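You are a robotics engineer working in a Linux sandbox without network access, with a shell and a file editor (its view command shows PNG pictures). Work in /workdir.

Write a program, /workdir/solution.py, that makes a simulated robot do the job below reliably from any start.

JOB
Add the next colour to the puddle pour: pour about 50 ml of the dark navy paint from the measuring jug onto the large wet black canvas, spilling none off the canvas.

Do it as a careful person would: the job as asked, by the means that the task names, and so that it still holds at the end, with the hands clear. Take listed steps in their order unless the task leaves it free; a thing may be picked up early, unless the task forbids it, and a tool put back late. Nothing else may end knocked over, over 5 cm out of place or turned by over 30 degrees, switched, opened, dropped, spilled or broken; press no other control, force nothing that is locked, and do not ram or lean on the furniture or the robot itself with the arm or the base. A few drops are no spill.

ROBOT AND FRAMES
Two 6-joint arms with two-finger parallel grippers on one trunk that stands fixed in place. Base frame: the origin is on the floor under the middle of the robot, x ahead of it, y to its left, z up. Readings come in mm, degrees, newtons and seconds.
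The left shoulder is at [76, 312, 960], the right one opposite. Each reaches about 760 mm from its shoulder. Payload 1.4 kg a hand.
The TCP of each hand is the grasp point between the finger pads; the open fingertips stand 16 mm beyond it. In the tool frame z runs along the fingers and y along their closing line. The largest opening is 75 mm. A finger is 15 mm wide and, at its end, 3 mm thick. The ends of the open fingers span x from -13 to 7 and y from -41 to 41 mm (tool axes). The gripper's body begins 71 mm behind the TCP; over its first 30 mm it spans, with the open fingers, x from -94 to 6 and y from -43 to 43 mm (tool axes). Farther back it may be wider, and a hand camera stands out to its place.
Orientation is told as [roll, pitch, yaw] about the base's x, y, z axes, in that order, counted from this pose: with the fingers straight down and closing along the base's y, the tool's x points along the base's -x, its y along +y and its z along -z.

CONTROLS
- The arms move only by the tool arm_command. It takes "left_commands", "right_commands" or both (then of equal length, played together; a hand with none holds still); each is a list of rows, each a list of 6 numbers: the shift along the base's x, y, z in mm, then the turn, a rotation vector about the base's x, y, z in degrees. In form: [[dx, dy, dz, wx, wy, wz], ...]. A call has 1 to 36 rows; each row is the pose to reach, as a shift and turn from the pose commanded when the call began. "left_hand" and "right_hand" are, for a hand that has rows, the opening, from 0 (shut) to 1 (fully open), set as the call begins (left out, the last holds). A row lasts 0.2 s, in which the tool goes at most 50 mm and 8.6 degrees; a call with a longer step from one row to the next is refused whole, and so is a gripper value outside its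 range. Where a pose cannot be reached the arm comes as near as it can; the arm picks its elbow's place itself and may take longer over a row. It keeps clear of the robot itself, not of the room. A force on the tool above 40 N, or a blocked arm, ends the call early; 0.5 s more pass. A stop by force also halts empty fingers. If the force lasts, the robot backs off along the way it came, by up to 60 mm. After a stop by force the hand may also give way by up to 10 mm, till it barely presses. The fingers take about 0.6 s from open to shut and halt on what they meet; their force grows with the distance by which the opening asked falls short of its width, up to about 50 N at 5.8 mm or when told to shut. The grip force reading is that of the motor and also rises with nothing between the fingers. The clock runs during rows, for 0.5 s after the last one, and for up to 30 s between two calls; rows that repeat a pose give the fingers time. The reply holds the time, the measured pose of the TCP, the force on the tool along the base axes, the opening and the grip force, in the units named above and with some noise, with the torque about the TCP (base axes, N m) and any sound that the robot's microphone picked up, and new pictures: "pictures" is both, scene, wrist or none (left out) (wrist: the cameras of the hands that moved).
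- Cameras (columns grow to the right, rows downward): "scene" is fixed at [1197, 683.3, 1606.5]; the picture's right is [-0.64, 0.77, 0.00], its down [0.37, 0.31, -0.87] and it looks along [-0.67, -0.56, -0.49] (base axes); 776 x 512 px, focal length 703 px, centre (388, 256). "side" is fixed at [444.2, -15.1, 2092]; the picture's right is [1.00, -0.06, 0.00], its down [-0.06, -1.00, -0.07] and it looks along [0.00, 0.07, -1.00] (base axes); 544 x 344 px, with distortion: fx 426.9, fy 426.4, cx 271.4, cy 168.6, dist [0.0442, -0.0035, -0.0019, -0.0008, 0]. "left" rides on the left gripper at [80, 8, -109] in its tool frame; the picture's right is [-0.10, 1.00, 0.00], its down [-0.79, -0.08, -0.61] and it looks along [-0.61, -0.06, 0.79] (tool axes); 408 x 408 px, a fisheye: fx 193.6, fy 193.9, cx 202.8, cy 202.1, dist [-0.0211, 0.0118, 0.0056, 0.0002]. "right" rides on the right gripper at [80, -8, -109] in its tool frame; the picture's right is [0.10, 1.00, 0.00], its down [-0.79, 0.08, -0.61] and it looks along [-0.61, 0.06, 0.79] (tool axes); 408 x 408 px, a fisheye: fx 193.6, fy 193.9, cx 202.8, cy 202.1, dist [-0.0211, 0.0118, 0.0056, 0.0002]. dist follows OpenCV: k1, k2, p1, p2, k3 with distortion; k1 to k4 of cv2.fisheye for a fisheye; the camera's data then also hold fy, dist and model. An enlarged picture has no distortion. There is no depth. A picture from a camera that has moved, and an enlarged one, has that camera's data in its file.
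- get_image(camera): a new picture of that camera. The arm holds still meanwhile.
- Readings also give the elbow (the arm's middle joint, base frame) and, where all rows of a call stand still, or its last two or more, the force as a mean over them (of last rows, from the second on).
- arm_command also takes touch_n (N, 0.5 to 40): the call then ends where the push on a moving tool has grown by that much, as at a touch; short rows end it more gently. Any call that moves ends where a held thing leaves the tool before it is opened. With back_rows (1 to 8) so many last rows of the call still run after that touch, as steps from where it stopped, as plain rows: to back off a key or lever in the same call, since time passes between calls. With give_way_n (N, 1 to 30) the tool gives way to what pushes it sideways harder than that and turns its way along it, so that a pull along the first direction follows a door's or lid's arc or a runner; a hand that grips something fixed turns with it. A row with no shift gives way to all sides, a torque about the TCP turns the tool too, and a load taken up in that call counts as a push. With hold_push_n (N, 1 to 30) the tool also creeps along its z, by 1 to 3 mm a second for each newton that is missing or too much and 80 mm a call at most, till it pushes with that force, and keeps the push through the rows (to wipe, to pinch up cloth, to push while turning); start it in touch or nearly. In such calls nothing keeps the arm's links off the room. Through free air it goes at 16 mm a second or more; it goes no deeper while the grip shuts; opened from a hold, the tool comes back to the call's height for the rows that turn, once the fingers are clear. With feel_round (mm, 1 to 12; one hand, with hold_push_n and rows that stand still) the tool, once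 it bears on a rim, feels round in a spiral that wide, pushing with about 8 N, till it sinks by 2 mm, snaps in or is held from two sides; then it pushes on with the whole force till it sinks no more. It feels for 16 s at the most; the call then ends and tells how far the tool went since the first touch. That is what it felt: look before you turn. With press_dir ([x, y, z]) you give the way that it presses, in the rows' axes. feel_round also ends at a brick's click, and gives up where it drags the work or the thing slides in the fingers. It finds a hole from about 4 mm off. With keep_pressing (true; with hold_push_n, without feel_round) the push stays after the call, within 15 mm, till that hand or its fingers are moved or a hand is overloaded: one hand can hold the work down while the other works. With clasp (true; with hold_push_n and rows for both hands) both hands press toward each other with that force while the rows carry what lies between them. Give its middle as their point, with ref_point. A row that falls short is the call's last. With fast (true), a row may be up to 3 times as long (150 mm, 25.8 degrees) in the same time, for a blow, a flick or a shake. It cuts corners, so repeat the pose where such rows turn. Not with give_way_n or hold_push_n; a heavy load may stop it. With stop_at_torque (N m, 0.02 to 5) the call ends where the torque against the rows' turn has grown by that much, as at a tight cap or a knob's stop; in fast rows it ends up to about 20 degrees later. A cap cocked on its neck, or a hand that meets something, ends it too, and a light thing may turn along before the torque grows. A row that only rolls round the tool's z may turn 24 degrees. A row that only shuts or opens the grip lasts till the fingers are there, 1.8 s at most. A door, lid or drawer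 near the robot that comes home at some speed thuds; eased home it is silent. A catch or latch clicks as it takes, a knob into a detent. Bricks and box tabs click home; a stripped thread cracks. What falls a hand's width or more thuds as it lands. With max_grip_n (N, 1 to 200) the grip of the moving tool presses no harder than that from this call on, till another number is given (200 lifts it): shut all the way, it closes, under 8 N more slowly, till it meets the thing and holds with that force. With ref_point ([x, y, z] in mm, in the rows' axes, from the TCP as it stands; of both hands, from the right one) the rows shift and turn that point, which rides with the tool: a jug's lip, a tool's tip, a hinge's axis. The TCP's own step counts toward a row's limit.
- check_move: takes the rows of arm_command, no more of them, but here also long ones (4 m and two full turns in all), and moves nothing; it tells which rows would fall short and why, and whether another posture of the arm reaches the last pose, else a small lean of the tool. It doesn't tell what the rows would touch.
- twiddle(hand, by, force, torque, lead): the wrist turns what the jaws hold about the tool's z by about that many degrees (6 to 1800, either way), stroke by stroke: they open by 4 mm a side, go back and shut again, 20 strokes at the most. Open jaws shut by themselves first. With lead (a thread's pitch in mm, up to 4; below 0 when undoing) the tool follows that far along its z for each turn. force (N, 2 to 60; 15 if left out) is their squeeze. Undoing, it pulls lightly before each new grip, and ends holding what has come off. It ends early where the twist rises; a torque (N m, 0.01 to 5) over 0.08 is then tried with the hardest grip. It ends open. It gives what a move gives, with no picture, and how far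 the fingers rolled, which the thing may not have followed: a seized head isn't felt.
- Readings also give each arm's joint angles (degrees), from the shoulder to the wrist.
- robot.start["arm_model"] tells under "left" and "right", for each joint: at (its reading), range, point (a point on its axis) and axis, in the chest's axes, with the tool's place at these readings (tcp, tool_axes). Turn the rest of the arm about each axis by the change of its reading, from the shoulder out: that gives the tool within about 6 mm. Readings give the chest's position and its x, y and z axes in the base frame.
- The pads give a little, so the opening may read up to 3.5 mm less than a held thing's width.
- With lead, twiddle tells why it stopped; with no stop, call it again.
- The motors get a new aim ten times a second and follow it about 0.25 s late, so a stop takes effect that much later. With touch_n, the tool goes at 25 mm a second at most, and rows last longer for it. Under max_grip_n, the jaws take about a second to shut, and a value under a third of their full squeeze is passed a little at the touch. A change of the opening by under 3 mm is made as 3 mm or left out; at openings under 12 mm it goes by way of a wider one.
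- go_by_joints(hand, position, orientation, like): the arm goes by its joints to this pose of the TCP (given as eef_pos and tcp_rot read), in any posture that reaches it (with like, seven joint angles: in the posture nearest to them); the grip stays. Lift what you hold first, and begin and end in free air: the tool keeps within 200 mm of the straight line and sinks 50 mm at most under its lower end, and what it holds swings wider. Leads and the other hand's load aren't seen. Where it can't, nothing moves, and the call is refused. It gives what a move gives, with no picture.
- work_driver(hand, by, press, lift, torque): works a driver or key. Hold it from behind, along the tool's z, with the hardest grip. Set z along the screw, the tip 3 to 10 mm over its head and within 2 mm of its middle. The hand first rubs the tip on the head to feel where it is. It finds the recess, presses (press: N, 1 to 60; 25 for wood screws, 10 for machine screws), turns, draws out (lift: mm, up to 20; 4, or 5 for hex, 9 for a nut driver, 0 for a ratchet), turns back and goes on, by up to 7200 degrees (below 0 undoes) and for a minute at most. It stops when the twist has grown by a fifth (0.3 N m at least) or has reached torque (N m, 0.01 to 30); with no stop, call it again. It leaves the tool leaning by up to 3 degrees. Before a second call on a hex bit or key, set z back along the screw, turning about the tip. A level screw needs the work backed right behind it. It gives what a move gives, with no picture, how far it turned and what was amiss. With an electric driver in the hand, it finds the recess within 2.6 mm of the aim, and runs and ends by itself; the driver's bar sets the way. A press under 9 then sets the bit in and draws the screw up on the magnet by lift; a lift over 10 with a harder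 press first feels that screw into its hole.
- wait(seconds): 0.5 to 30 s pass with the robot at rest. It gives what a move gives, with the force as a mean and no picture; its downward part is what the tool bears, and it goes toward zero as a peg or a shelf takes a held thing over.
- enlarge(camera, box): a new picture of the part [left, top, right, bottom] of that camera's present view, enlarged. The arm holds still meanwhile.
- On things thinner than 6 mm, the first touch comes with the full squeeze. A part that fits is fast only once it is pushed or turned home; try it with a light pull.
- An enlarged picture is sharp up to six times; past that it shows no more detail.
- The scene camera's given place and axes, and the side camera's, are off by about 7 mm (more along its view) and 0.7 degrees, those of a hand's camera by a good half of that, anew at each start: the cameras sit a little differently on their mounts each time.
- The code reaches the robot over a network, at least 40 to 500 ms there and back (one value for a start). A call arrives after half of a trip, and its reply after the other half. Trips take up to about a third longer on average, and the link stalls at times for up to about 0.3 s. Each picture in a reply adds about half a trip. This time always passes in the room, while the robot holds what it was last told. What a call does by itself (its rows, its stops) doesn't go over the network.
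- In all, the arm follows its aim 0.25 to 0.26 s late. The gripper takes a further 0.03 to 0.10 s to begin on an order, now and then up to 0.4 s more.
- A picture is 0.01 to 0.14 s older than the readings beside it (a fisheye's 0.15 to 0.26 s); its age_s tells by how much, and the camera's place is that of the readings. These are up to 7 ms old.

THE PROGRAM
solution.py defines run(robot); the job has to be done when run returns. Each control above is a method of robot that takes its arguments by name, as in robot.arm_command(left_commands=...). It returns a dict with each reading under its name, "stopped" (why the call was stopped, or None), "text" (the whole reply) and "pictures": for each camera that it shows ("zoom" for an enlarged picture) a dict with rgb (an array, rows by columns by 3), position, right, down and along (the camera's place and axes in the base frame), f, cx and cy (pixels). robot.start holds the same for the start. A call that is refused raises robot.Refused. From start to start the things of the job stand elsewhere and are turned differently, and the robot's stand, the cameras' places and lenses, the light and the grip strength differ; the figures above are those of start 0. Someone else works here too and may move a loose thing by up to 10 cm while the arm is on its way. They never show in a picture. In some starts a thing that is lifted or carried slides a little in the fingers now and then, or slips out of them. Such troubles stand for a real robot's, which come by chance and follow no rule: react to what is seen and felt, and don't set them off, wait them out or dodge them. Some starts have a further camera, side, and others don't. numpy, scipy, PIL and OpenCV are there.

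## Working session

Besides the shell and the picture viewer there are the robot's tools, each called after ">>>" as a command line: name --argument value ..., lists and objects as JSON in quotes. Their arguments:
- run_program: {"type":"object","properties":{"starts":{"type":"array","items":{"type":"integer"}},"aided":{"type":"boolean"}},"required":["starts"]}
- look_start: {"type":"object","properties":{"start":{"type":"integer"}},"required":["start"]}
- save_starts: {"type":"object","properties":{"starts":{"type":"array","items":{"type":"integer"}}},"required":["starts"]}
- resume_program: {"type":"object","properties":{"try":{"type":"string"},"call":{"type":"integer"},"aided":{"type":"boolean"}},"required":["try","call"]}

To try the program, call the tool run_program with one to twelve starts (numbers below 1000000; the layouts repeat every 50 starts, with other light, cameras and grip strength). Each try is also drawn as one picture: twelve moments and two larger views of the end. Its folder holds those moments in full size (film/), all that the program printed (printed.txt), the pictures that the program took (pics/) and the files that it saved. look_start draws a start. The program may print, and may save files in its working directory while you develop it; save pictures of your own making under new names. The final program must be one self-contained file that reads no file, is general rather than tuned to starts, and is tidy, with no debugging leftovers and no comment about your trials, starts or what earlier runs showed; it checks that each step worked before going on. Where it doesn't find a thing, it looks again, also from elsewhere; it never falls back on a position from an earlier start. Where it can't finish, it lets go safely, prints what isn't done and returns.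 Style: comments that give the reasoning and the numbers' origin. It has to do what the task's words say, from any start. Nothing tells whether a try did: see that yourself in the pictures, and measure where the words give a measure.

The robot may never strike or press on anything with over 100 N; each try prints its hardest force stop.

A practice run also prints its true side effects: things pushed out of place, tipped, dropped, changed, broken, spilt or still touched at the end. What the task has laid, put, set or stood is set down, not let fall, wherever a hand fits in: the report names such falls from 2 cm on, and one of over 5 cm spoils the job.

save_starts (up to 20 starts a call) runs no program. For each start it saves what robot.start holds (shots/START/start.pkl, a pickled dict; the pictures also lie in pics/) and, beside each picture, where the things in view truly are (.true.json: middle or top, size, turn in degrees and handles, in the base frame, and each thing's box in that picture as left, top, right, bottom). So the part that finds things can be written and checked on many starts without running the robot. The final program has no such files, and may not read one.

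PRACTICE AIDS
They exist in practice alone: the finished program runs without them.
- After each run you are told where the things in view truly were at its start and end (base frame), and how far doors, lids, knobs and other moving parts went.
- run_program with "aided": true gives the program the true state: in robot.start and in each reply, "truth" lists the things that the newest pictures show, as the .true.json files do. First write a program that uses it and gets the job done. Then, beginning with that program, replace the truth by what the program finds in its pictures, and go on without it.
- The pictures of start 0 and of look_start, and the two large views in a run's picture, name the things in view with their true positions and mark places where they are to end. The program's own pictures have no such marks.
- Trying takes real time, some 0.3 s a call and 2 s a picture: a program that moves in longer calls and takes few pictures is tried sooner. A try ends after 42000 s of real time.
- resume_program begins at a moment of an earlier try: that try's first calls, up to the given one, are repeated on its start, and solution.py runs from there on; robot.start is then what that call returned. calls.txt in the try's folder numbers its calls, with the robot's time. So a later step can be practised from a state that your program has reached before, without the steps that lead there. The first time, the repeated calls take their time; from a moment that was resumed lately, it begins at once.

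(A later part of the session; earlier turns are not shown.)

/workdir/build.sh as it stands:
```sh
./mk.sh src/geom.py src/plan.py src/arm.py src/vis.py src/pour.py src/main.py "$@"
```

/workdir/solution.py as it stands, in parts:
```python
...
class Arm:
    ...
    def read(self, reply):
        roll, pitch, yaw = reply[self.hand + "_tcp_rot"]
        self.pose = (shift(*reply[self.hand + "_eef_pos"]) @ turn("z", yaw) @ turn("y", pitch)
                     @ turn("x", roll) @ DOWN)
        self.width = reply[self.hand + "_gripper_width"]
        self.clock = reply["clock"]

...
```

```bash
cd /workdir && ./build.sh && wc -l solution.py && grep -nE "open\(|pickle|truth|start[0-9]|debug|TODO|imwrite|\.save|print\(" solution.py; python -c "import ast;ast.parse(open('solution.py').read())" && python -m pyflakes solution.py 2>&1 | head; sed -n 1,470p solution.py
```

```text
1138 solution.py
1132:        print(f"Poured about {job.poured:.0f} ml; the jug stands on the table.")
1134:        print(f"Not done: {why}. About {job.poured:.0f} of {WANTED:.0f} ml are poured.")
1138:            print(f"The hands could not be brought clear: {why}.")
python3.13: No module named pyflakes
import collections
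import contextlib
import itertools

import cv2
import numpy as np
from scipy.optimize import least_squares
from scipy.spatial.transform import Rotation

# ---------------------------------------------------------------- the things
# All lengths are mm and all angles degrees. Poses are 4 x 4 matrices.
UP = np.array([0.0, 0.0, 1.0])
TABLE_Z = 900.0
CANVAS_Z = 950.0                      # a 20 mm frame on 30 mm feet
CANVAS_HALF = np.array([305.0, 233.0])
RINGS_ON_CANVAS = np.array([66.0, 56.0])   # the earlier colours, from its middle
RINGS_R = 80.0
# The jug's frame: origin in the middle of its foot, x towards the spout.
JUG_H, FOOT_R, RIM_R, SPOUT = 124.0, 52.0, 66.5, 11.0
LIP = np.array([RIM_R + SPOUT, 0.0, JUG_H])
JUG_WEIGHT = 4.8                      # N, about a third full
JUG_MASS_CENTRE = np.array([0.0, 0.0, 40.0])

# ------------------------------------------------------------------ the arms
# Link lengths and joint ranges as given by robot.start["arm_model"]. Joints:
# base yaw, shoulder, elbow, wrist pitch, wrist yaw, roll.
HANDS = ("left", "right")
BASE = {"left": np.array([60.0, 300.0, 960.0]), "right": np.array([60.0, -300.0, 960.0])}
UPPER, FORE = 264.0, np.hypot(245.0, 60.0)
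ELBOW_STRAIGHT = np.arctan2(60.0, 245.0)
LOW = np.array([-140.0, -88.0, 2.0, -88.0, -88.0, -118.0])
HIGH = np.array([140.0, 118.0, 175.0, 88.0, 88.0, 118.0])
STIFFNESS = np.array([80.0, 80.0, 80.0, 10.0, 10.0, 10.0])   # N m / rad, from sag under load
DOWN = np.diag([-1.0, 1.0, -1.0, 1.0])     # the tool with its fingers straight down
CAMERA_IN_TOOL = np.array([80.0, 0.0, -109.0])


class GiveUp(Exception):
    """A step that cannot be finished; the text says which."""


class TryAgain(Exception):
    """The jug does not stand, or is not held, as planned: let go and look afresh."""


# ------------------------------------------------------------------ geometry
def turn(axis, degrees):
    """Rotation(s) about the x, y or z axis."""
    a = np.radians(np.asarray(degrees, float))
    i, j = {"x": (1, 2), "y": (2, 0), "z": (0, 1)}[axis]
    m = np.broadcast_to(np.eye(4), a.shape + (4, 4)).copy()
    m[..., i, i] = m[..., j, j] = np.cos(a)
    m[..., j, i], m[..., i, j] = np.sin(a), -np.sin(a)
    return m


def shift(x=0.0, y=0.0, z=0.0):
    """Translation(s)."""
    p = np.stack(np.broadcast_arrays(x, y, z), -1)
    m = np.broadcast_to(np.eye(4), p.shape[:-1] + (4, 4)).copy()
    m[..., :3, 3] = p
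    return m


def spin(vector, about=(0.0, 0.0, 0.0)):
    """Rotation by a rotation vector (degrees) about a point."""
    m = np.eye(4)
    m[:3, :3] = Rotation.from_rotvec(vector, degrees=True).as_matrix()
    m[:3, 3] = about - m[:3, :3] @ about
    return m


def rotation_between(a, b):
    return Rotation.from_matrix(b[:3, :3] @ a[:3, :3].T).as_rotvec(degrees=True)


def apply(pose, points):
    return points @ pose[:3, :3].T + pose[:3, 3]


def unit(v):
    return v / np.maximum(np.linalg.norm(v, axis=-1, keepdims=True), 1e-9)


def direction(degrees):
    a = np.radians(degrees)
    return np.stack([np.cos(a), np.sin(a), 0 * a], -1)


def bearing(v):
    return np.degrees(np.arctan2(v[..., 1], v[..., 0]))


def wrap(degrees):
    return (degrees + 180.0) % 360.0 - 180.0


def grid(*ranges):
    return np.stack(np.meshgrid(*ranges), -1).reshape(-1, len(ranges))


def eased(n):
    """n fractions up to 1 that begin and end at rest (minimum jerk)."""
    s = np.arange(1, n + 1) / n
    return s ** 3 * (10 - 15 * s + 6 * s * s)


def blend(a, b, s):
    """The pose a fraction s of the way from a to b."""
    return shift(*(b[:3, 3] - a[:3, 3]) * s) @ spin(rotation_between(a, b) * s, a[:3, 3]) @ a


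def forward(hand, q):
    """The tool's pose at these joint angles."""
    return (shift(*BASE[hand]) @ turn("z", q[0]) @ shift(20) @ turn("y", q[1]) @ shift(z=UPPER)
            @ turn("y", q[2] - 90) @ shift(245, 0, 60) @ turn("y", q[3]) @ shift(74)
            @ turn("z", q[4]) @ turn("x", q[5]) @ shift(166.3, 0, -44) @ turn("y", 90))


def inverse(hand, poses):
    """Joint angles for the pose(s), and the mm by which the arm could still stretch."""
    x, y, z, p = (poses[..., :3, k] for k in range(4))
    wrist = p - 166.3 * z - 44 * x - BASE[hand]
    yaw = np.arctan2(wrist[..., 1], wrist[..., 0])
    out, across = direction(np.degrees(yaw)), direction(np.degrees(yaw) + 90)
    pitch = np.arctan2(-z[..., 2], (z * out).sum(-1))
    above = out * np.sin(pitch)[..., None] + np.cos(pitch)[..., None] * [0, 0, 1]
    far = (wrist * out).sum(-1) - 20 - 74 * np.cos(pitch)
    high = wrist[..., 2] + 74 * np.sin(pitch)
    span = np.hypot(far, high)
    bend = np.arccos(np.clip((span ** 2 - UPPER ** 2 - FORE ** 2) / (2 * UPPER * FORE), -1, 1))
    shoulder = np.arctan2(far, high) - np.arctan2(FORE * np.sin(bend), UPPER + FORE * np.cos(bend))
    elbow = bend + ELBOW_STRAIGHT
    q = np.stack([yaw, shoulder, elbow, pitch - shoulder - elbow + np.pi / 2,
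                  np.arcsin(np.clip((z * across).sum(-1), -1, 1)),
                  np.arctan2((y * above).sum(-1), -(x * above).sum(-1))], -1)
    return wrap(np.degrees(q)), UPPER + FORE - span


def slack(hand, poses):
    """How far the pose(s) lie inside the arm's range: degrees of a joint or mm of stretch."""
    q, stretch = inverse(hand, poses)
    return np.minimum(np.minimum(q - LOW, HIGH - q).min(-1), stretch - 5)


# ------------------------------------------------------------------ planning
# The jug is too wide for the jaws and its handle too far from its weight, so it
# is pinched by the wall, one finger inside and one outside. The fingers slant
# along the rim: the flatter they lie, the farther the arm reaches, but the
# less wall they hold and the lower the hand's camera hangs. Hence these costs.
SLANT_COST = {45: 0, 52: 0, 58: 6, 63: 28, 68: 70}
# Places on the rim, in degrees from the spout, where the fingers (30 mm to
# either side of the pinch) miss both spout and handle.
PINCH_PLACES = np.r_[60:145:7, 224:309:7]
POUR_PLACE = 128         # from here the jug tips by a roll, and the fingers stay dry
MAX_TILT = 70.0
POUR_GAP = 40.0          # under the jug; joint friction lets it sink 10 to 15 mm
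HOVER = 58.0             # fingertips some 20 mm over the rim
RELAY_LIFT = 32.0        # joint friction and the pads' give take some 10 mm off it
CARRY_LIFT = CANVAS_Z - TABLE_Z + POUR_GAP
PULL_IN = 0.4            # at full stretch a lift costs about this much reach per mm

# One errand with the jug: which hand pinches it how, whether it pours, where it sets it down.
Step = collections.namedtuple("Step", "hand pinch pours stand")


def pinch(place, slant, side):
    """The tool's pose in the jug's frame; side 1 has the jug on the hand's left."""
    # As deep as the gripper's body, 71 mm behind the pads, lets the fingers go. They bear on the
    # wall from the rim to their tips, 16 mm beyond the pads, and it settles square to the middle of that.
    cos, sin, _ = direction(slant)
    depth = min(25, 71 * cos - 10)
    ahead = (depth / cos - 16) * sin / 2
    return (turn("z", place * side) @ shift(60, 0, JUG_H - depth) @ turn("z", 90 * side) @ shift(ahead)
            @ turn("x", 6 * side) @ turn("y", -slant) @ DOWN)


def standing(points, yaw):
    return shift(points[..., 0], points[..., 1], points[..., 2]) @ turn("z", yaw)


def tipped(tilt):
    """The jug tipped along x, its lip over the origin and its foot POUR_GAP above it."""
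    pose = turn("y", tilt) @ shift(*-LIP)
    foot = apply(pose, np.array([FOOT_R, 0, 0]))[2]
    return shift(z=POUR_GAP + np.hypot(foot, 15)) @ pose


def inward(hand, points):
    return unit((BASE[hand] - points) * [1, 1, 0])


def lift_slack(hand, poses, height):
    """The slack of taking hold at the pose(s) and of lifting from there."""
    lifted = poses.copy()
    lifted[..., :3, 3] += PULL_IN * height * inward(hand, poses[..., :3, 3]) + [0, 0, height]
    return np.minimum(slack(hand, poses), slack(hand, lifted))


def shortage(value, least, enough):
    """A cost: nothing from `enough` up, rising below it, barred under `least`."""
    return np.where(value < least, np.inf, np.maximum(enough - value, 0))


def canvas_gap(canvas, points):
    """Level distance from the canvas's outline, negative over the canvas."""
    d = np.abs(apply(np.linalg.inv(canvas), points)[..., :2]) - CANVAS_HALF
    return np.linalg.norm(np.maximum(d, 0), axis=-1) + np.minimum(d.max(-1), 0)


def rings_of(canvas):
    return apply(canvas, np.r_[RINGS_ON_CANVAS, 0])


def other(hand):
    return HANDS[1 - HANDS.index(hand)]


def plan_pour(hand, grip, canvas):
    """(cost, pose under the lip): as near the rings' middle as this grip reaches,
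    with the spout turned to the other hand, whose camera watches the puddle."""
    rings = rings_of(canvas)
    short, yaws = np.arange(0.0, 120.0, 4.0)[:, None], np.arange(-180.0, 180.0, 4.0)
    spots = rings + short[..., None] * inward(hand, rings)
    poses = standing(spots, yaws)
    spare = np.min([slack(hand, poses @ (tipped(t) @ grip)) for t in (55, 62, MAX_TILT)], 0)
    # Upright, the jug reaches up to 100 mm less far.
    nearer = shift(*100 * inward(hand, rings)) @ poses
    spare = np.minimum(spare, slack(hand, nearer @ (tipped(0) @ grip)))
    away = np.abs(wrap(yaws - bearing(BASE[other(hand)] - rings)))
    cost = (short * (0.5 + short / 60) + 0.4 * shortage(-away, -100, -30) + shortage(spare, 5, 12)
            + shortage(-canvas_gap(canvas, spots), 110, 150))
    best = np.unravel_index(np.argmin(cost), cost.shape)
    return cost[best], poses[best]


class Room:
    """The table round the jug. Only the strip between the jug's last place and the canvas
    is known to be free. edge is (point on the table's edge, direction into the table)."""

    def __init__(self, origin, canvas, edge):
        self.origin, self.canvas, self.into = origin, canvas, edge[1]
        self.along = np.cross(self.into, UP)
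        self.along *= np.sign(self.along @ (canvas[:3, 3] - origin))
        steps = np.arange(-300.0, 301.0, 12.0)
        spots = origin + grid(steps, steps, [0.0])
        # Places to stand the jug: its foot's radius is 52 mm, and places are known to about 15 mm.
        cost = (shortage((spots - edge[0]) @ self.into, 62, 90) + shortage((spots - origin) @ self.along, -15, 0)
                + shortage(canvas_gap(canvas, spots), 76, 105)
                + shortage(canvas_gap(canvas, (spots + origin) / 2), 66, 66)
                + 0.04 * np.linalg.norm(spots - origin, axis=1))
        self.spots, self.spot_cost = spots[np.isfinite(cost)], cost[np.isfinite(cost)]

    def crowding(self, poses):
        """The cost of the hand's camera hanging close to the wet canvas, and of the
        wrist standing out beside the jug, where bottles taller than it are kept."""
        camera = (poses @ shift(*CAMERA_IN_TOOL))[..., :3, 3]
        wrist = (poses @ shift(-44, 0, -140))[..., :3, 3] - self.origin
        return (3 * shortage(np.maximum(canvas_gap(self.canvas, camera), camera[..., 2] - CANVAS_Z), 16, 32)
                + 1.5 * np.minimum(wrist @ self.into + 85, -wrist @ self.along - 70).clip(0))

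    def effort(self, hand, poses, lift=HOVER, least=4):
        """The cost of taking hold at the pose(s): crowded, near full stretch, or with the wrist bent aside."""
        return (self.crowding(poses) + shortage(lift_slack(hand, poses, lift), least, least + 14)
                + 0.2 * np.abs(inverse(hand, poses)[0][..., 4]))


def plan_step(jug, room, relay_cost, margin):
    """What to do next with the jug: take it for the pour, or first stand it where and how
    the pouring hand can take it. margin is reach to keep in hand."""
    canvas, spots, yaws = room.canvas, room.spots, np.arange(-180.0, 180.0, 10.0)
    stands = standing(spots[:, None], yaws)
    # The handle hangs lower than the canvas's top.
    place_cost = room.spot_cost[:, None] + shortage(canvas_gap(canvas, (stands @ shift(-96))[..., :3, 3]), 15, 35)
    stand_cost = np.full(place_cost.shape, np.inf)
    above_table = jug[2, 3] - TABLE_Z     # a jug that has slipped may rest on the canvas

    options = []
    for hand, slant in itertools.product(HANDS, SLANT_COST):
        # With the jug between the two hands, the pouring hand never hides the puddle.
        how = POUR_PLACE, slant, 1 if hand == "right" else -1
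        grip = pinch(*how)
        cost = plan_pour(hand, grip, canvas)[0] + SLANT_COST[slant]
        if np.isfinite(cost):
            now = shortage(lift_slack(hand, jug @ grip, CARRY_LIFT - above_table) - margin, 2, 12)
            now += room.crowding(jug @ grip)
            later = room.effort(hand, stands @ grip, CARRY_LIFT, 9) + place_cost
            stand_cost = np.minimum(stand_cost, cost + later)
            if not above_table:
                options.append((cost + now, Step(hand, how, True, jug)))
            elif np.isfinite(later).any():
                options.append((cost + now, Step(hand, how, True, stands.reshape(-1, 4, 4)[later.argmin()])))

    if np.isfinite(stand_cost).any():
        # A stand that is only turned part of the way is worth a second move.
        best_yaw, best_spot = yaws[stand_cost.min(0).argmin()], spots[stand_cost.min(1).argmin()]
        partway = 0.2 * np.linalg.norm(spots - best_spot, axis=1)[:, None] + 0.8 * np.abs(wrap(yaws - best_yaw))
        stand_cost = np.minimum(stand_cost, stand_cost.min() + 70 + place_cost + partway)
        keep = np.argsort(stand_cost, 0)[:12], np.arange(len(yaws))
        stands, stand_cost = stands[keep].reshape(-1, 4, 4), stand_cost[keep].ravel()

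        for hand, side, slant in itertools.product(HANDS, (1, -1), SLANT_COST):
            grips = pinch(PINCH_PLACES, slant, side)
            takes = room.effort(hand, jug @ grips, least=4 + margin)
            for place, grip, take in zip(PINCH_PLACES, grips, takes):
                if np.isfinite(take):
                    put = room.effort(hand, stands @ grip, CARRY_LIFT if above_table else HOVER)
                    cost = relay_cost + SLANT_COST[slant] + take + put + stand_cost
                    options.append((cost.min(), Step(hand, (place, slant, side), False, stands[cost.argmin()])))

    cost, step = min(options, key=lambda option: option[0], default=(np.inf, None))
    if not np.isfinite(cost):
        raise GiveUp("no hand can take the jug as it is and bring it over the canvas")
    return step


# -------------------------------------------------------------------- moving
def within_reach(hand, poses, empty=False):
    """The poses, each drawn in towards the shoulder as far as it must be. An empty hand may also
    raise its fingers (about its camera, so that nothing comes lower); one with the jug may turn aside."""
    poses = np.array(poses)
    axis, changes = "y" if empty else "z", grid(np.arange(200.0), np.arange(-30.0, 1 if empty else 31, 1.5))
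    for i in np.flatnonzero(slack(hand, poses) < 4):
        frame = standing(apply(poses[i], CAMERA_IN_TOOL), bearing(poses[i, :3, 3] - BASE[hand]))
        tries = frame @ shift(-changes[:, 0]) @ turn(axis, changes[:, 1]) @ (np.linalg.inv(frame) @ poses[i])
        room = np.minimum(slack(hand, tries), 4)
        if room.max() < -2:
            raise GiveUp(f"the {hand} arm cannot follow its way")
        poses[i] = tries[np.argmin(np.abs(changes) @ [1, 5] - 25 * room)]
    return poses


def viewpoint(hand, heading, out, height, pitch):
    """The tool's pose that has its camera this far out from the shoulder and this high."""
    return (shift(*BASE[hand][:2], height) @ turn("z", heading) @ shift(out)
            @ turn("y", pitch - 90) @ DOWN @ shift(*-CAMERA_IN_TOOL))


class Arm:
    """One arm, driven by absolute poses. Its joints are soft, so each pose is sent
    raised by as much as the load will pull it down."""

    def __init__(self, robot, hand):
        self.robot, self.hand = robot, hand
        self.read(robot.start)
        self.sent = self.aim = self.pose
        self.grip = None          # the tool's pose in the jug's frame while it holds it
        self.load = self.pinch_width = 0.0
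        self.at_jug = False       # whether the fingers may be down over its rim

    def read(self, reply):
        roll, pitch, yaw = reply[self.hand + "_tcp_rot"]
        self.pose = (shift(*reply[self.hand + "_eef_pos"]) @ turn("z", yaw) @ turn("y", pitch)
                     @ turn("x", roll) @ DOWN)
        self.width = reply[self.hand + "_gripper_width"]
        self.clock = reply["clock"]

    def raised(self, pose, load):
        q = inverse(self.hand, pose)[0]
        if load:
            centre = apply(np.linalg.inv(self.grip), JUG_MASS_CENTRE)
            heights = [apply(forward(self.hand, q + d), centre)[2] for d in np.eye(7, 6) * 0.01]
            lever = (np.array(heights[:6]) - heights[6]) / np.radians(0.01) / 1000
            q = q + np.degrees(load * lever / STIFFNESS)
        # A pose beyond the arm's range would make the robot drop its command.
        q[2] = max(q[2], 28.0)
        return forward(self.hand, np.clip(q, LOW + 1.5, HIGH - 1.5))

    def follow(self, poses, opening=None, load=None, **options):
        """Go through the poses, one a row, taking the load up or off on the way."""
        poses = within_reach(self.hand, poses, self.grip is None)
        loads = self.load + ((self.load if load is None else load) - self.load) * eased(len(poses))
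        ahead = [self.raised(p, w) for p, w in zip(poses, loads)]
        self.aim, self.load = poses[-1], loads[-1]
        if opening is not None:
            options[self.hand + "_hand"] = opening
        stops = 0
        while ahead:
            rows, last = [], self.sent
            while ahead and len(rows) < 36:
                # A row may span 50 mm and 8.6 degrees; longer steps are divided.
                parts = max(np.linalg.norm(ahead[0][:3, 3] - last[:3, 3]) / 45,
                            np.linalg.norm(rotation_between(last, ahead[0])) / 8)
                last = ahead.pop(0) if parts <= 1 else blend(last, ahead[0], 1 / np.ceil(parts))
                rows.append(last)
            options[self.hand + "_commands"] = [
                np.r_[p[:3, 3] - self.sent[:3, 3], rotation_between(self.sent, p)].tolist() for p in rows]
            reply = self.robot.arm_command(**options)
            self.read(reply)
            self.sent = rows[-1]
            stopped = reply["stopped"] or "out of reach" in reply["text"]
            if stopped:
                self.sent = self.pose      # the robot now counts from where the tool is
            if self.grip is not None and (self.width < 1.2 or "left the tool" in reply["text"]):
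                self.aim, self.grip, self.load = self.pose, None, 0.0
                raise TryAgain
            if stopped:
                if self.load:              # since the stop it has sunk by over half its sag
                    self.sent = self.raised(self.pose, 0.6 * self.load)
                stops += 1
                if stops > 1:
                    self.aim = self.pose
                    raise GiveUp(f"the {self.hand} arm was stopped on its way")
                # Joint friction can pass for a force, so the rest is tried once more.
                reached = np.argmin([np.linalg.norm(p[:3, 3] - self.sent[:3, 3])
                                     + 5 * np.linalg.norm(rotation_between(p, self.sent)) for p in rows])
                ahead = [blend(self.sent, rows[reached], s) for s in eased(4)] + rows[reached:] + ahead
        return reply

    def line(self, pose, mm=25.0, degrees=4.0, **options):
        """Straight to the pose, at a mean of so many mm or degrees a row."""
        rows = max(np.linalg.norm(pose[:3, 3] - self.aim[:3, 3]) / mm,
                   np.linalg.norm(rotation_between(self.aim, pose)) / degrees, 3)
        return self.follow([blend(self.aim, pose, s) for s in eased(int(min(rows, 36)))], **options)

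    def swing(self, *poses, **options):
        """Through the poses by turning each joint evenly, for long ways through free air."""
        q = inverse(self.hand, within_reach(self.hand, [self.aim, *poses], True))[0]
        return self.follow([forward(self.hand, a + (b - a) * s) for a, b in zip(q, q[1:])
                            for s in eased(int(max(np.abs(b - a).max() / 6, 3)))], **options)

    def lift(self, base, start, end, rows, up=UP, **options):
        """Straight up or down between two heights over a pose."""
        return self.follow(shift(*np.outer(up, start + (end - start) * eased(rows))) @ base, **options)

    def hold(self, rows, **options):
        return self.follow([self.aim] * rows, **options)

    def unfold(self):
        """From the start, where the hand may hang below the table's edge: first straight
        up, with the fingers leaning outward, as the wrist needs it at that height."""
        p = self.pose[:3, 3]
        high = shift(p[0], p[1], max(p[2] + 40, 1090.0))
        self.line(high @ turn("z", bearing(p - BASE[self.hand])) @ turn("y", -35) @ DOWN, opening=1.0)
        self.park()

    def folded(self, heading):
        return viewpoint(self.hand, heading, 30, 1140, 45)

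    def reach_out(self, pose, **options):
        """Turn while still folded and only then stretch, so as not to sweep over the table."""
        return self.swing(self.folded(inverse(self.hand, pose)[0][0]), pose, **options)

    def park(self):
        """Folded over its own shoulder, where it hides nothing from the scene camera."""
        if self.at_jug:
            self.hold(2, opening=0.45)
            self.lift(self.aim, 0, np.clip(1110 - self.aim[2, 3], 60, 100), 7)
            self.at_jug = False
        parked = self.folded(20 if self.hand == "left" else -20)
        if not np.allclose(self.aim, parked, atol=0.01):
            self.swing(self.folded(inverse(self.hand, self.aim)[0][0]), parked, opening=1.0)
        # Folded and empty, the tool rests within a few mm of its command; more is left from a stop.
        if np.linalg.norm((self.pose - self.sent)[:3, 3]) > 10:
            self.sent = self.aim = self.pose

    def slid(self):
        """The curved wall holds the jaws the wider apart the more of it lies between them."""
        return abs(self.width - self.pinch_width) > 1 + 0.2 * self.pinch_width


# ------------------------------------------------------------------- pictures
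def project(picture, points):
    """Pixel positions of points in the base frame."""
    d = np.asarray(points, float) - picture["position"]
    x, y, z = d @ picture["right"], d @ picture["down"], d @ picture["along"]
    k = picture.get("dist")
    if picture.get("model") == "fisheye":
        r = np.hypot(x, y) + 1e-9
        a = np.arctan2(r, z)
```

```bash
cd /workdir && cat mk.sh && head -20 src/geom.py && sed -n 470,765p solution.py
```

```text
#!/bin/bash
cat "$@" | grep -v -E '^from (kin|dev|vis) import' > solution.py
python -m py_compile solution.py
import collections
import contextlib
import itertools

import cv2
import numpy as np
from scipy.optimize import least_squares
from scipy.spatial.transform import Rotation

# ---------------------------------------------------------------- the things
# All lengths are mm and all angles degrees. Poses are 4 x 4 matrices.
UP = np.array([0.0, 0.0, 1.0])
TABLE_Z = 900.0
CANVAS_Z = 950.0                      # a 20 mm frame on 30 mm feet
CANVAS_HALF = np.array([305.0, 233.0])
RINGS_ON_CANVAS = np.array([66.0, 56.0])   # the earlier colours, from its middle
RINGS_R = 80.0
# The jug's frame: origin in the middle of its foot, x towards the spout.
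JUG_H, FOOT_R, RIM_R, SPOUT = 124.0, 52.0, 66.5, 11.0
LIP = np.array([RIM_R + SPOUT, 0.0, JUG_H])
        a = np.arctan2(r, z)
        a2 = a * a
        s = a * (1 + a2 * (k[0] + a2 * (k[1] + a2 * (k[2] + a2 * k[3])))) / r
        x, y = x * s, y * s
    else:
        z = np.maximum(z, 1.0)
        x, y = x / z, y / z
        if k is not None:
            r2 = np.minimum(x * x + y * y, 2.0)
            s = 1 + r2 * (k[0] + r2 * (k[1] + r2 * k[4]))
            x, y = (x * s + 2 * k[2] * x * y + k[3] * (r2 + 2 * x * x),
                    y * s + k[2] * (r2 + 2 * y * y) + 2 * k[3] * x * y)
    return np.stack([picture["cx"] + picture["f"] * x,
                     picture["cy"] + picture.get("fy", picture["f"]) * y], -1)


def box_around(picture, points):
    """The part of the picture that holds the points, for enlarge."""
    size = np.array(picture["rgb"].shape[1::-1])
    uv = project(picture, points).reshape(-1, 2)
    low = np.clip(uv.min(0), 0, size - 24)
    return [int(v) for v in np.r_[low, np.clip(uv.max(0), low + 24, size)]]


def circle(centre, radius, n=24):
    return centre + radius * direction(np.arange(n) * 360 / n)


def sample(image, uv):
    """The image's values at these pixels (the border's beyond it)."""
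    flat = uv.reshape(-1, uv.shape[-2], 2).astype(np.float32)
    values = cv2.remap(image, flat, None, cv2.INTER_LINEAR, borderMode=cv2.BORDER_REPLICATE)
    return values.reshape(uv.shape[:-1] + image.shape[2:])


def in_view(picture, uv):
    inside = ((uv > 1) & (uv < np.array(picture["rgb"].shape[1::-1]) - 2)).all(-1)
    if picture.get("model") == "fisheye":      # its image circle ends 64 degrees from the axis
        inside &= np.linalg.norm(uv - [picture["cx"], picture["cy"]], axis=-1) < 1.1 * picture["f"]
    return inside


class Edges:
    """A picture's edges, as the distance to the nearest one for each direction."""

    def __init__(self, picture):
        self.picture = picture
        # On a log scale an edge is as strong in dim light as in bright.
        grey = cv2.GaussianBlur(np.log(picture["rgb"].mean(2, dtype=np.float32) + 25), (0, 0), 0.9)
        gx, gy = (cv2.Sobel(grey, cv2.CV_32F, k, 1 - k) * 1000 for k in (1, 0))
        # Weaker than twice the grain of the dark parts is no edge.
        least = max(130, 3.2 * np.percentile(np.hypot(gx, gy)[(grey < np.median(grey)) & (grey > np.log(28))], 25))
        edge = cv2.Canny(gx.astype(np.int16), gy.astype(np.int16), least, 2 * least, L2gradient=True) > 0
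        angle = np.degrees(np.arctan2(gy, gx))
        gaps = np.stack([cv2.distanceTransform(np.uint8(~edge | (np.abs(wrap(angle - a)) > 20)), cv2.DIST_L2, 3)
                         for a in range(0, 360, 15)])
        self.gaps = np.concatenate([gaps, np.minimum(gaps[:12], gaps[12:])]).reshape(-1, grey.shape[1])

    def match(self, lines, tolerance, dark_left=False):
        """For each piece of the lines (..., points, 3): how near it lies to an edge, from
        0 to 1, and whether it is in view. tolerance is in mm at the thing."""
        uv = project(self.picture, lines)
        step, at = np.diff(uv, axis=-2), (uv[..., 1:, :] + uv[..., :-1, :]) / 2
        way = np.rint((bearing(step) + 90) / 15)
        seen = in_view(self.picture, at)
        at[..., 1] += (way % 24 if dark_left else 24 + way % 12) * len(self.picture["rgb"])
        away = np.linalg.norm(lines[..., :1, :] - self.picture["position"], axis=-1)
        pixels = np.maximum(tolerance * self.picture["f"] / away, 1.2)
        return seen / (1 + (sample(self.gaps, at) / pixels) ** 2), seen


def best(fits):
    return max(fits, key=lambda fit: fit[0])


def refine(score, pose, spread, about, tolerances, tries=150):
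    """The pose near this one that scores best (cross-entropy search). spread: how
    far off it may be, in mm and degrees along and about its own axes."""
    random = np.random.default_rng(0)
    mean, shape = np.zeros(6), np.diag(np.square(spread) + 1e-9)

    def moved(steps):
        m = shift(*(steps[:, :3] + about).T)
        m[:, :3, :3] = Rotation.from_rotvec(steps[:, 3:], degrees=True).as_matrix()
        return pose @ m @ shift(*-np.array(about))

    for tolerance in tolerances:
        steps = random.multivariate_normal(mean, shape, tries)
        top = steps[np.argsort(-score(moved(steps), tolerance))[:tries // 7]]
        shape = 0.35 * shape + 0.65 * (top - mean).T @ (top - mean) / len(top)
        mean = top.mean(0)
    found = moved(mean[None])
    return score(found, tolerances[-1])[0], found[0]


# ------------------------------------------------------------ seeing the jug
def wall_radius(z):
    return FOOT_R + (RIM_R - FOOT_R) * z / JUG_H


def wall(angle, z):
    """Points of the jug's outline; the spout runs down its front as a ridge."""
    r = wall_radius(z)
    r = np.maximum(r, (r + SPOUT * (z / JUG_H) ** 2.5) * np.cos(np.radians(angle)))
    return r[..., None] * direction(angle) + z[..., None] * UP


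def jug_score(edges, poses, tolerance, round_only=False):
    """How well the jug's outline at each pose lies on the picture's edges, from 0 to 1."""
    def match(points, dark_left=False):
        return edges.match(points @ poses[:, :3, :3].transpose(0, 2, 1) + poses[:, None, :3, 3],
                           tolerance, dark_left)

    eye = np.einsum("ni,nij->nj", edges.picture["position"] - poses[:, :3, 3], poses[:, :3, :3])[:, None]
    # Sides and foot: where the line of sight grazes the cone, dark on the inside.
    graze = np.degrees(np.arccos(np.clip(wall_radius(eye[..., 2]) / np.hypot(eye[..., 0], eye[..., 1]), -1, 1)))
    up = np.linspace(4, 104, 11)
    parts = [match(wall(bearing(eye) - graze, up[::-1]), True),
             match(wall(bearing(eye) + graze * np.linspace(-0.9, 0.9, 13), np.ones(13)), True),
             match(wall(bearing(eye) + graze, up), True)]
    # The rim: both edges of a 2.6 mm bead that is drawn out to the spout.
    angles = np.linspace(-180, 180, 29 if round_only else 61)
    radius = RIM_R + (not round_only) * SPOUT * np.exp(-(angles[:, None] / 15) ** 2)
    rim = radius * direction(angles) + (JUG_H - 1.3) * UP
    across = 1.3 * unit(np.cross(np.gradient(rim, axis=0), eye - rim))
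    parts += [match(rim + across), match(rim - across)]
    if not round_only:
        # The handle: a strip of 15 by 4 mm that hangs 92 mm from the axis, where it stands out beside the jug.
        strip = np.linspace([-92, 0, 42], [-92, 0, 98], 9)
        sight = unit((eye - strip[4]) * [1, 1, 0])
        corner = np.sign(np.cross(sight, UP)) * [2, 7.5, 0]
        free = 92 * np.abs(sight[..., 1]) > 62
        for near, seen in match(strip + corner), match(strip - corner):
            parts.append((np.where(free, near, 0.5 * seen), seen))
    near, seen = (np.concatenate(p, 1) for p in zip(*parts))
    # What lies outside the picture counts as much as a chance match.
    return (near + 0.35 * ~seen).mean(1)


def lean(poses):
    return np.degrees(np.arccos(np.clip(poses[..., 2, 2], -1, 1)))


def across_view(picture, point, reach):
    """A grid of places round a point, at right angles to the line of sight."""
    sight = unit(point - picture["position"])
    side = unit(np.cross(sight, UP))
    steps = np.arange(-reach, reach + 1, 5.0)
    return point + grid(steps, steps) @ np.array([side, np.cross(sight, side)])


def peaks(points, scores, apart, count):
    """The indices of the best points that lie this far apart."""
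    found = []
    for i in np.argsort(-scores)[:3000]:
        if len(found) < count and all(np.linalg.norm(points[i] - points[j]) > apart for j in found):
            found.append(i)
    return found


def jug_places(edges, points, tolerance, apart, count, leaning=False):
    """The most jug-like of these places, however the jug is turned."""
    poses = standing(points, bearing(points - edges.picture["position"]))
    if leaning:     # with its foot on the canvas's edge, by 29 degrees at most
        leans = [spin(by * direction(way), JUG_H / 2 * UP) for by in (13, 24) for way in range(0, 360, 30)]
        poses = (poses[:, None] @ np.array(leans)).reshape(-1, 4, 4)
    scores = np.concatenate([jug_score(edges, poses[i:i + 2000], tolerance, True)
                             for i in range(0, len(poses), 2000)])
    return poses[peaks((poses @ shift(z=JUG_H))[:, :3, 3], scores, apart, count)]


def fit_jug(edges, pose, mm, degrees, turned):
    """(score, pose) from a guess that is off by about so many mm, degrees of lean and
    degrees of turn. With no turn, the spout and handle are left out."""
    back = np.linalg.inv(pose)

    def score(poses, tolerance):
        change = back @ poses
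        strain = (lean(change) / degrees) ** 2 + (bearing(change[:, :3, 0]) / 8) ** 2
        return jug_score(edges, poses, tolerance, not turned) - 0.002 * strain

    return max((refine(score, pose, [wide, wide, wide, degrees, degrees, turned], 90 * UP, np.geomspace(wide, 1, 26))
                for wide in (mm, mm / 2)), key=lambda f: f[0])


def find_jug(edges, places, leaning):
    """(score, pose, lead) of the jug at about one of these places. The lead is by how
    much the spout's direction beats any other."""
    body = best(fit_jug(edges, pose, 6, 2.5, 0) for pose in jug_places(edges, places, 4, 15, 4, leaning))[1]
    yaws = np.arange(0.0, 360.0, 3.0)
    scores = jug_score(edges, body @ turn("z", yaws), 2)
    fits = [fit_jug(edges, body @ turn("z", yaws[i]), 3, 2, 4) for i in peaks(direction(yaws), scores, 0.6, 5)]
    score, pose = best(fits)
    return score, pose, score - max((s for s, p in fits if p[:3, 0] @ pose[:3, 0] < 0.9), default=0)


def holds_paint(picture, jug):
    """Whether its lower part is dark: the paint is a third as bright as the table, or less."""
    grey = picture["rgb"].mean(2, dtype=np.float32)
    paint = sample(grey, project(picture, apply(jug, circle(20 * UP, 35))))
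    return np.median(paint) < 0.55 * np.percentile(grey, 90)


def refind_jug(picture, expected):
    """(score, pose) of the jug close to where, and turned as, it is expected."""
    edges, steps = Edges(picture), np.arange(-45.0, 46.0, 5.0)
    poses = shift(*grid(steps, steps, steps[2:-2]).T) @ expected
    scores = jug_score(edges, poses, 4)
    return best(fit_jug(edges, poses[i], 5, 2.5, 4) for i in peaks(poses[:, :3, 3], scores, 14, 5))


# --------------------------------------------------------- seeing the canvas
def ring_score(picture, red, poses):
    """How well the picture shows the earlier colours' rings at each pose, from -1 to 1."""
    radii = np.arange(22.0, 96.0, 3.0)
    # Their brightness from the middle out: gold and white, black, white, copper, white, canvas.
    pattern = np.interp(radii, [34, 39, 43, 48, 57, 63, 65, 70, 76, 82], [1, .1, .1, 1, 1, .45, .45, .9, .8, 0])
    points = (radii[:, None, None] * direction(np.arange(16) * 22.5 + 7 * radii[:, None])).reshape(-1, 3)
    seen = sample(red, project(picture, points @ poses[:, :3, :3].transpose(0, 2, 1) + poses[:, None, :3, 3]))
    return unit(seen - seen.mean(1, keepdims=True)) @ unit(np.repeat(pattern - pattern.mean(), 16))


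def find_rings(picture, points):
    """(score, pose) of the rings, which lie at about one of these places."""
    red = cv2.GaussianBlur(picture["rgb"][..., 0].astype(np.float32), (0, 0), 0.7)
    poses = standing(points, 0.0)
    scores = np.concatenate([ring_score(picture, red, poses[i:i + 1000]) for i in range(0, len(poses), 1000)])
    return max((refine(lambda p, _: ring_score(picture, red, p), poses[i], [8, 8, 8, 2, 2, 0], 0 * UP, range(40))
                for i in peaks(points, scores, 12, 3)), key=lambda f: f[0])


def top_view(picture, pose, half):
    """The plane of this pose seen from above, a pixel to the mm."""
    steps = np.arange(-half, half + 1.0)
    points = apply(pose, grid(steps, steps, [0.0])).reshape(len(steps), -1, 3)
    return sample(picture["rgb"].astype(np.float32), project(picture, points))


def brightness(picture, points):
    """The log of the grey value at the points, and whether they are in view."""
    uv = project(picture, points)
    return sample(np.log(picture["rgb"].mean(2, dtype=np.float32) + 25), uv), in_view(picture, uv)


def find_canvas(picture, rings):
    """(score, pose) of the canvas round its rings: black within its outline, the light table outside."""
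    s = np.linspace(-0.95, 0.95, 20)
    sides = np.r_[grid(s, [-1, 1], [0]), grid([-1, 1], s, [0])]
    outline, outward = sides * np.r_[CANVAS_HALF, 0], np.trunc(sides)

    def score(poses, band):
        def placed(points):
            return points @ poses[:, :3, :3].transpose(0, 2, 1) + poses[:, None, :3, 3]

        # Towards the camera the frame's 20 mm side shows as well.
        facing = ((placed(outline + outward) - placed(outline)) * (picture["position"] - placed(outline))).sum(-1) > 0
        inside, seen = brightness(picture, placed(outline - band * outward))
        outside = brightness(picture, placed(outline + band * outward) - 20 * facing[..., None] * UP)[0]
        return (np.tanh(2 * (outside - inside)) * seen).mean(1) - (inside * seen).sum(1) / seen.sum(1).clip(1)

    poses = standing(rings, np.arange(0.0, 360.0, 1.5)) @ shift(*-RINGS_ON_CANVAS)
    scores = score(poses, 14) + score(poses, 28)
    first, second = peaks(poses[:, :3, 0], scores, 0.7, 2)
    return scores[first] - scores[second], poses[first]


def find_edge(picture, jug, canvas):
    """(score, (point, direction into the table)) of the table's edge between the robot
    and the jug: the light top on one side, the dark floor on the other."""
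    lines = grid(np.arange(-60.0, 61.0), np.arange(30.0, 400.0, 4.0))
    into = direction(lines[:, 0])
    feet = jug - into * lines[:, 1:]
    points = feet[:, None] + np.arange(-600, 601, 25)[:, None] * np.cross(UP, into)[:, None]

    def band(inwards):
        """The grey values beside each line, NaN where they lie outside the picture or behind the canvas."""
        at = points + inwards * into[:, None]
        grey, seen = brightness(picture, at)
        sight = picture["position"] - at
        return np.where(seen & (canvas_gap(canvas, at + sight * (CANVAS_Z - TABLE_Z) / sight[..., 2:]) > -5), grey, np.nan)

    light, dark = band(8), band(-8)
    contrast = np.minimum(light, np.fmin(light, band(50))) - np.maximum(dark, np.fmax(dark, band(-60)))
    scores = np.nan_to_num(np.tanh(contrast)).clip(0).mean(1)
    foot, into = feet[scores.argmax()], into[scores.argmax()]
    # A camera on the robot's side sees the lower edge of the 30 mm thick top.
    sight = foot - picture["position"]
    return scores.max(), (foot + into * (4 + 30 * max(sight @ into / -sight[2], 0)), into)


# ------------------------------------------------------- measuring the paint
WANTED = 50.0            # ml
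ENOUGH = 41.0            # ml; topping up from here would overshoot by more than is missing
PUDDLE_DEPTH = 4.0       # to which this paint spreads on the wet canvas
DRY_TILT = 38.0          # a jug half full begins to run at 40 degrees
SLOW_FLOW = 1.5          # ml/s
```

```bash
cd /workdir && python - <<'E'
s=open('src/geom.py').read()
doc='''"""Pour about 50 ml of navy paint from the jug into the rings on the wet canvas.

The jug is found by its outline and pinched by its wall; where the pouring hand cannot take it
as it stands, it is first stood elsewhere. The other hand's camera measures the growing puddle.
After each errand, and after any slip, the hands go clear and the table is surveyed afresh.
"""
'''
if not s.startswith('"""'):
    open('src/geom.py','w').write(doc+s)
E
./build.sh && head -12 solution.py
```

```text
"""Pour about 50 ml of navy paint from the jug into the rings on the wet canvas.

The jug is found by its outline and pinched by its wall; where the pouring hand cannot take it
as it stands, it is first stood elsewhere. The other hand's camera measures the growing puddle.
After each errand, and after any slip, the hands go clear and the table is surveyed afresh.
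"""
import collections
import contextlib
import itertools

import cv2
import numpy as np
```

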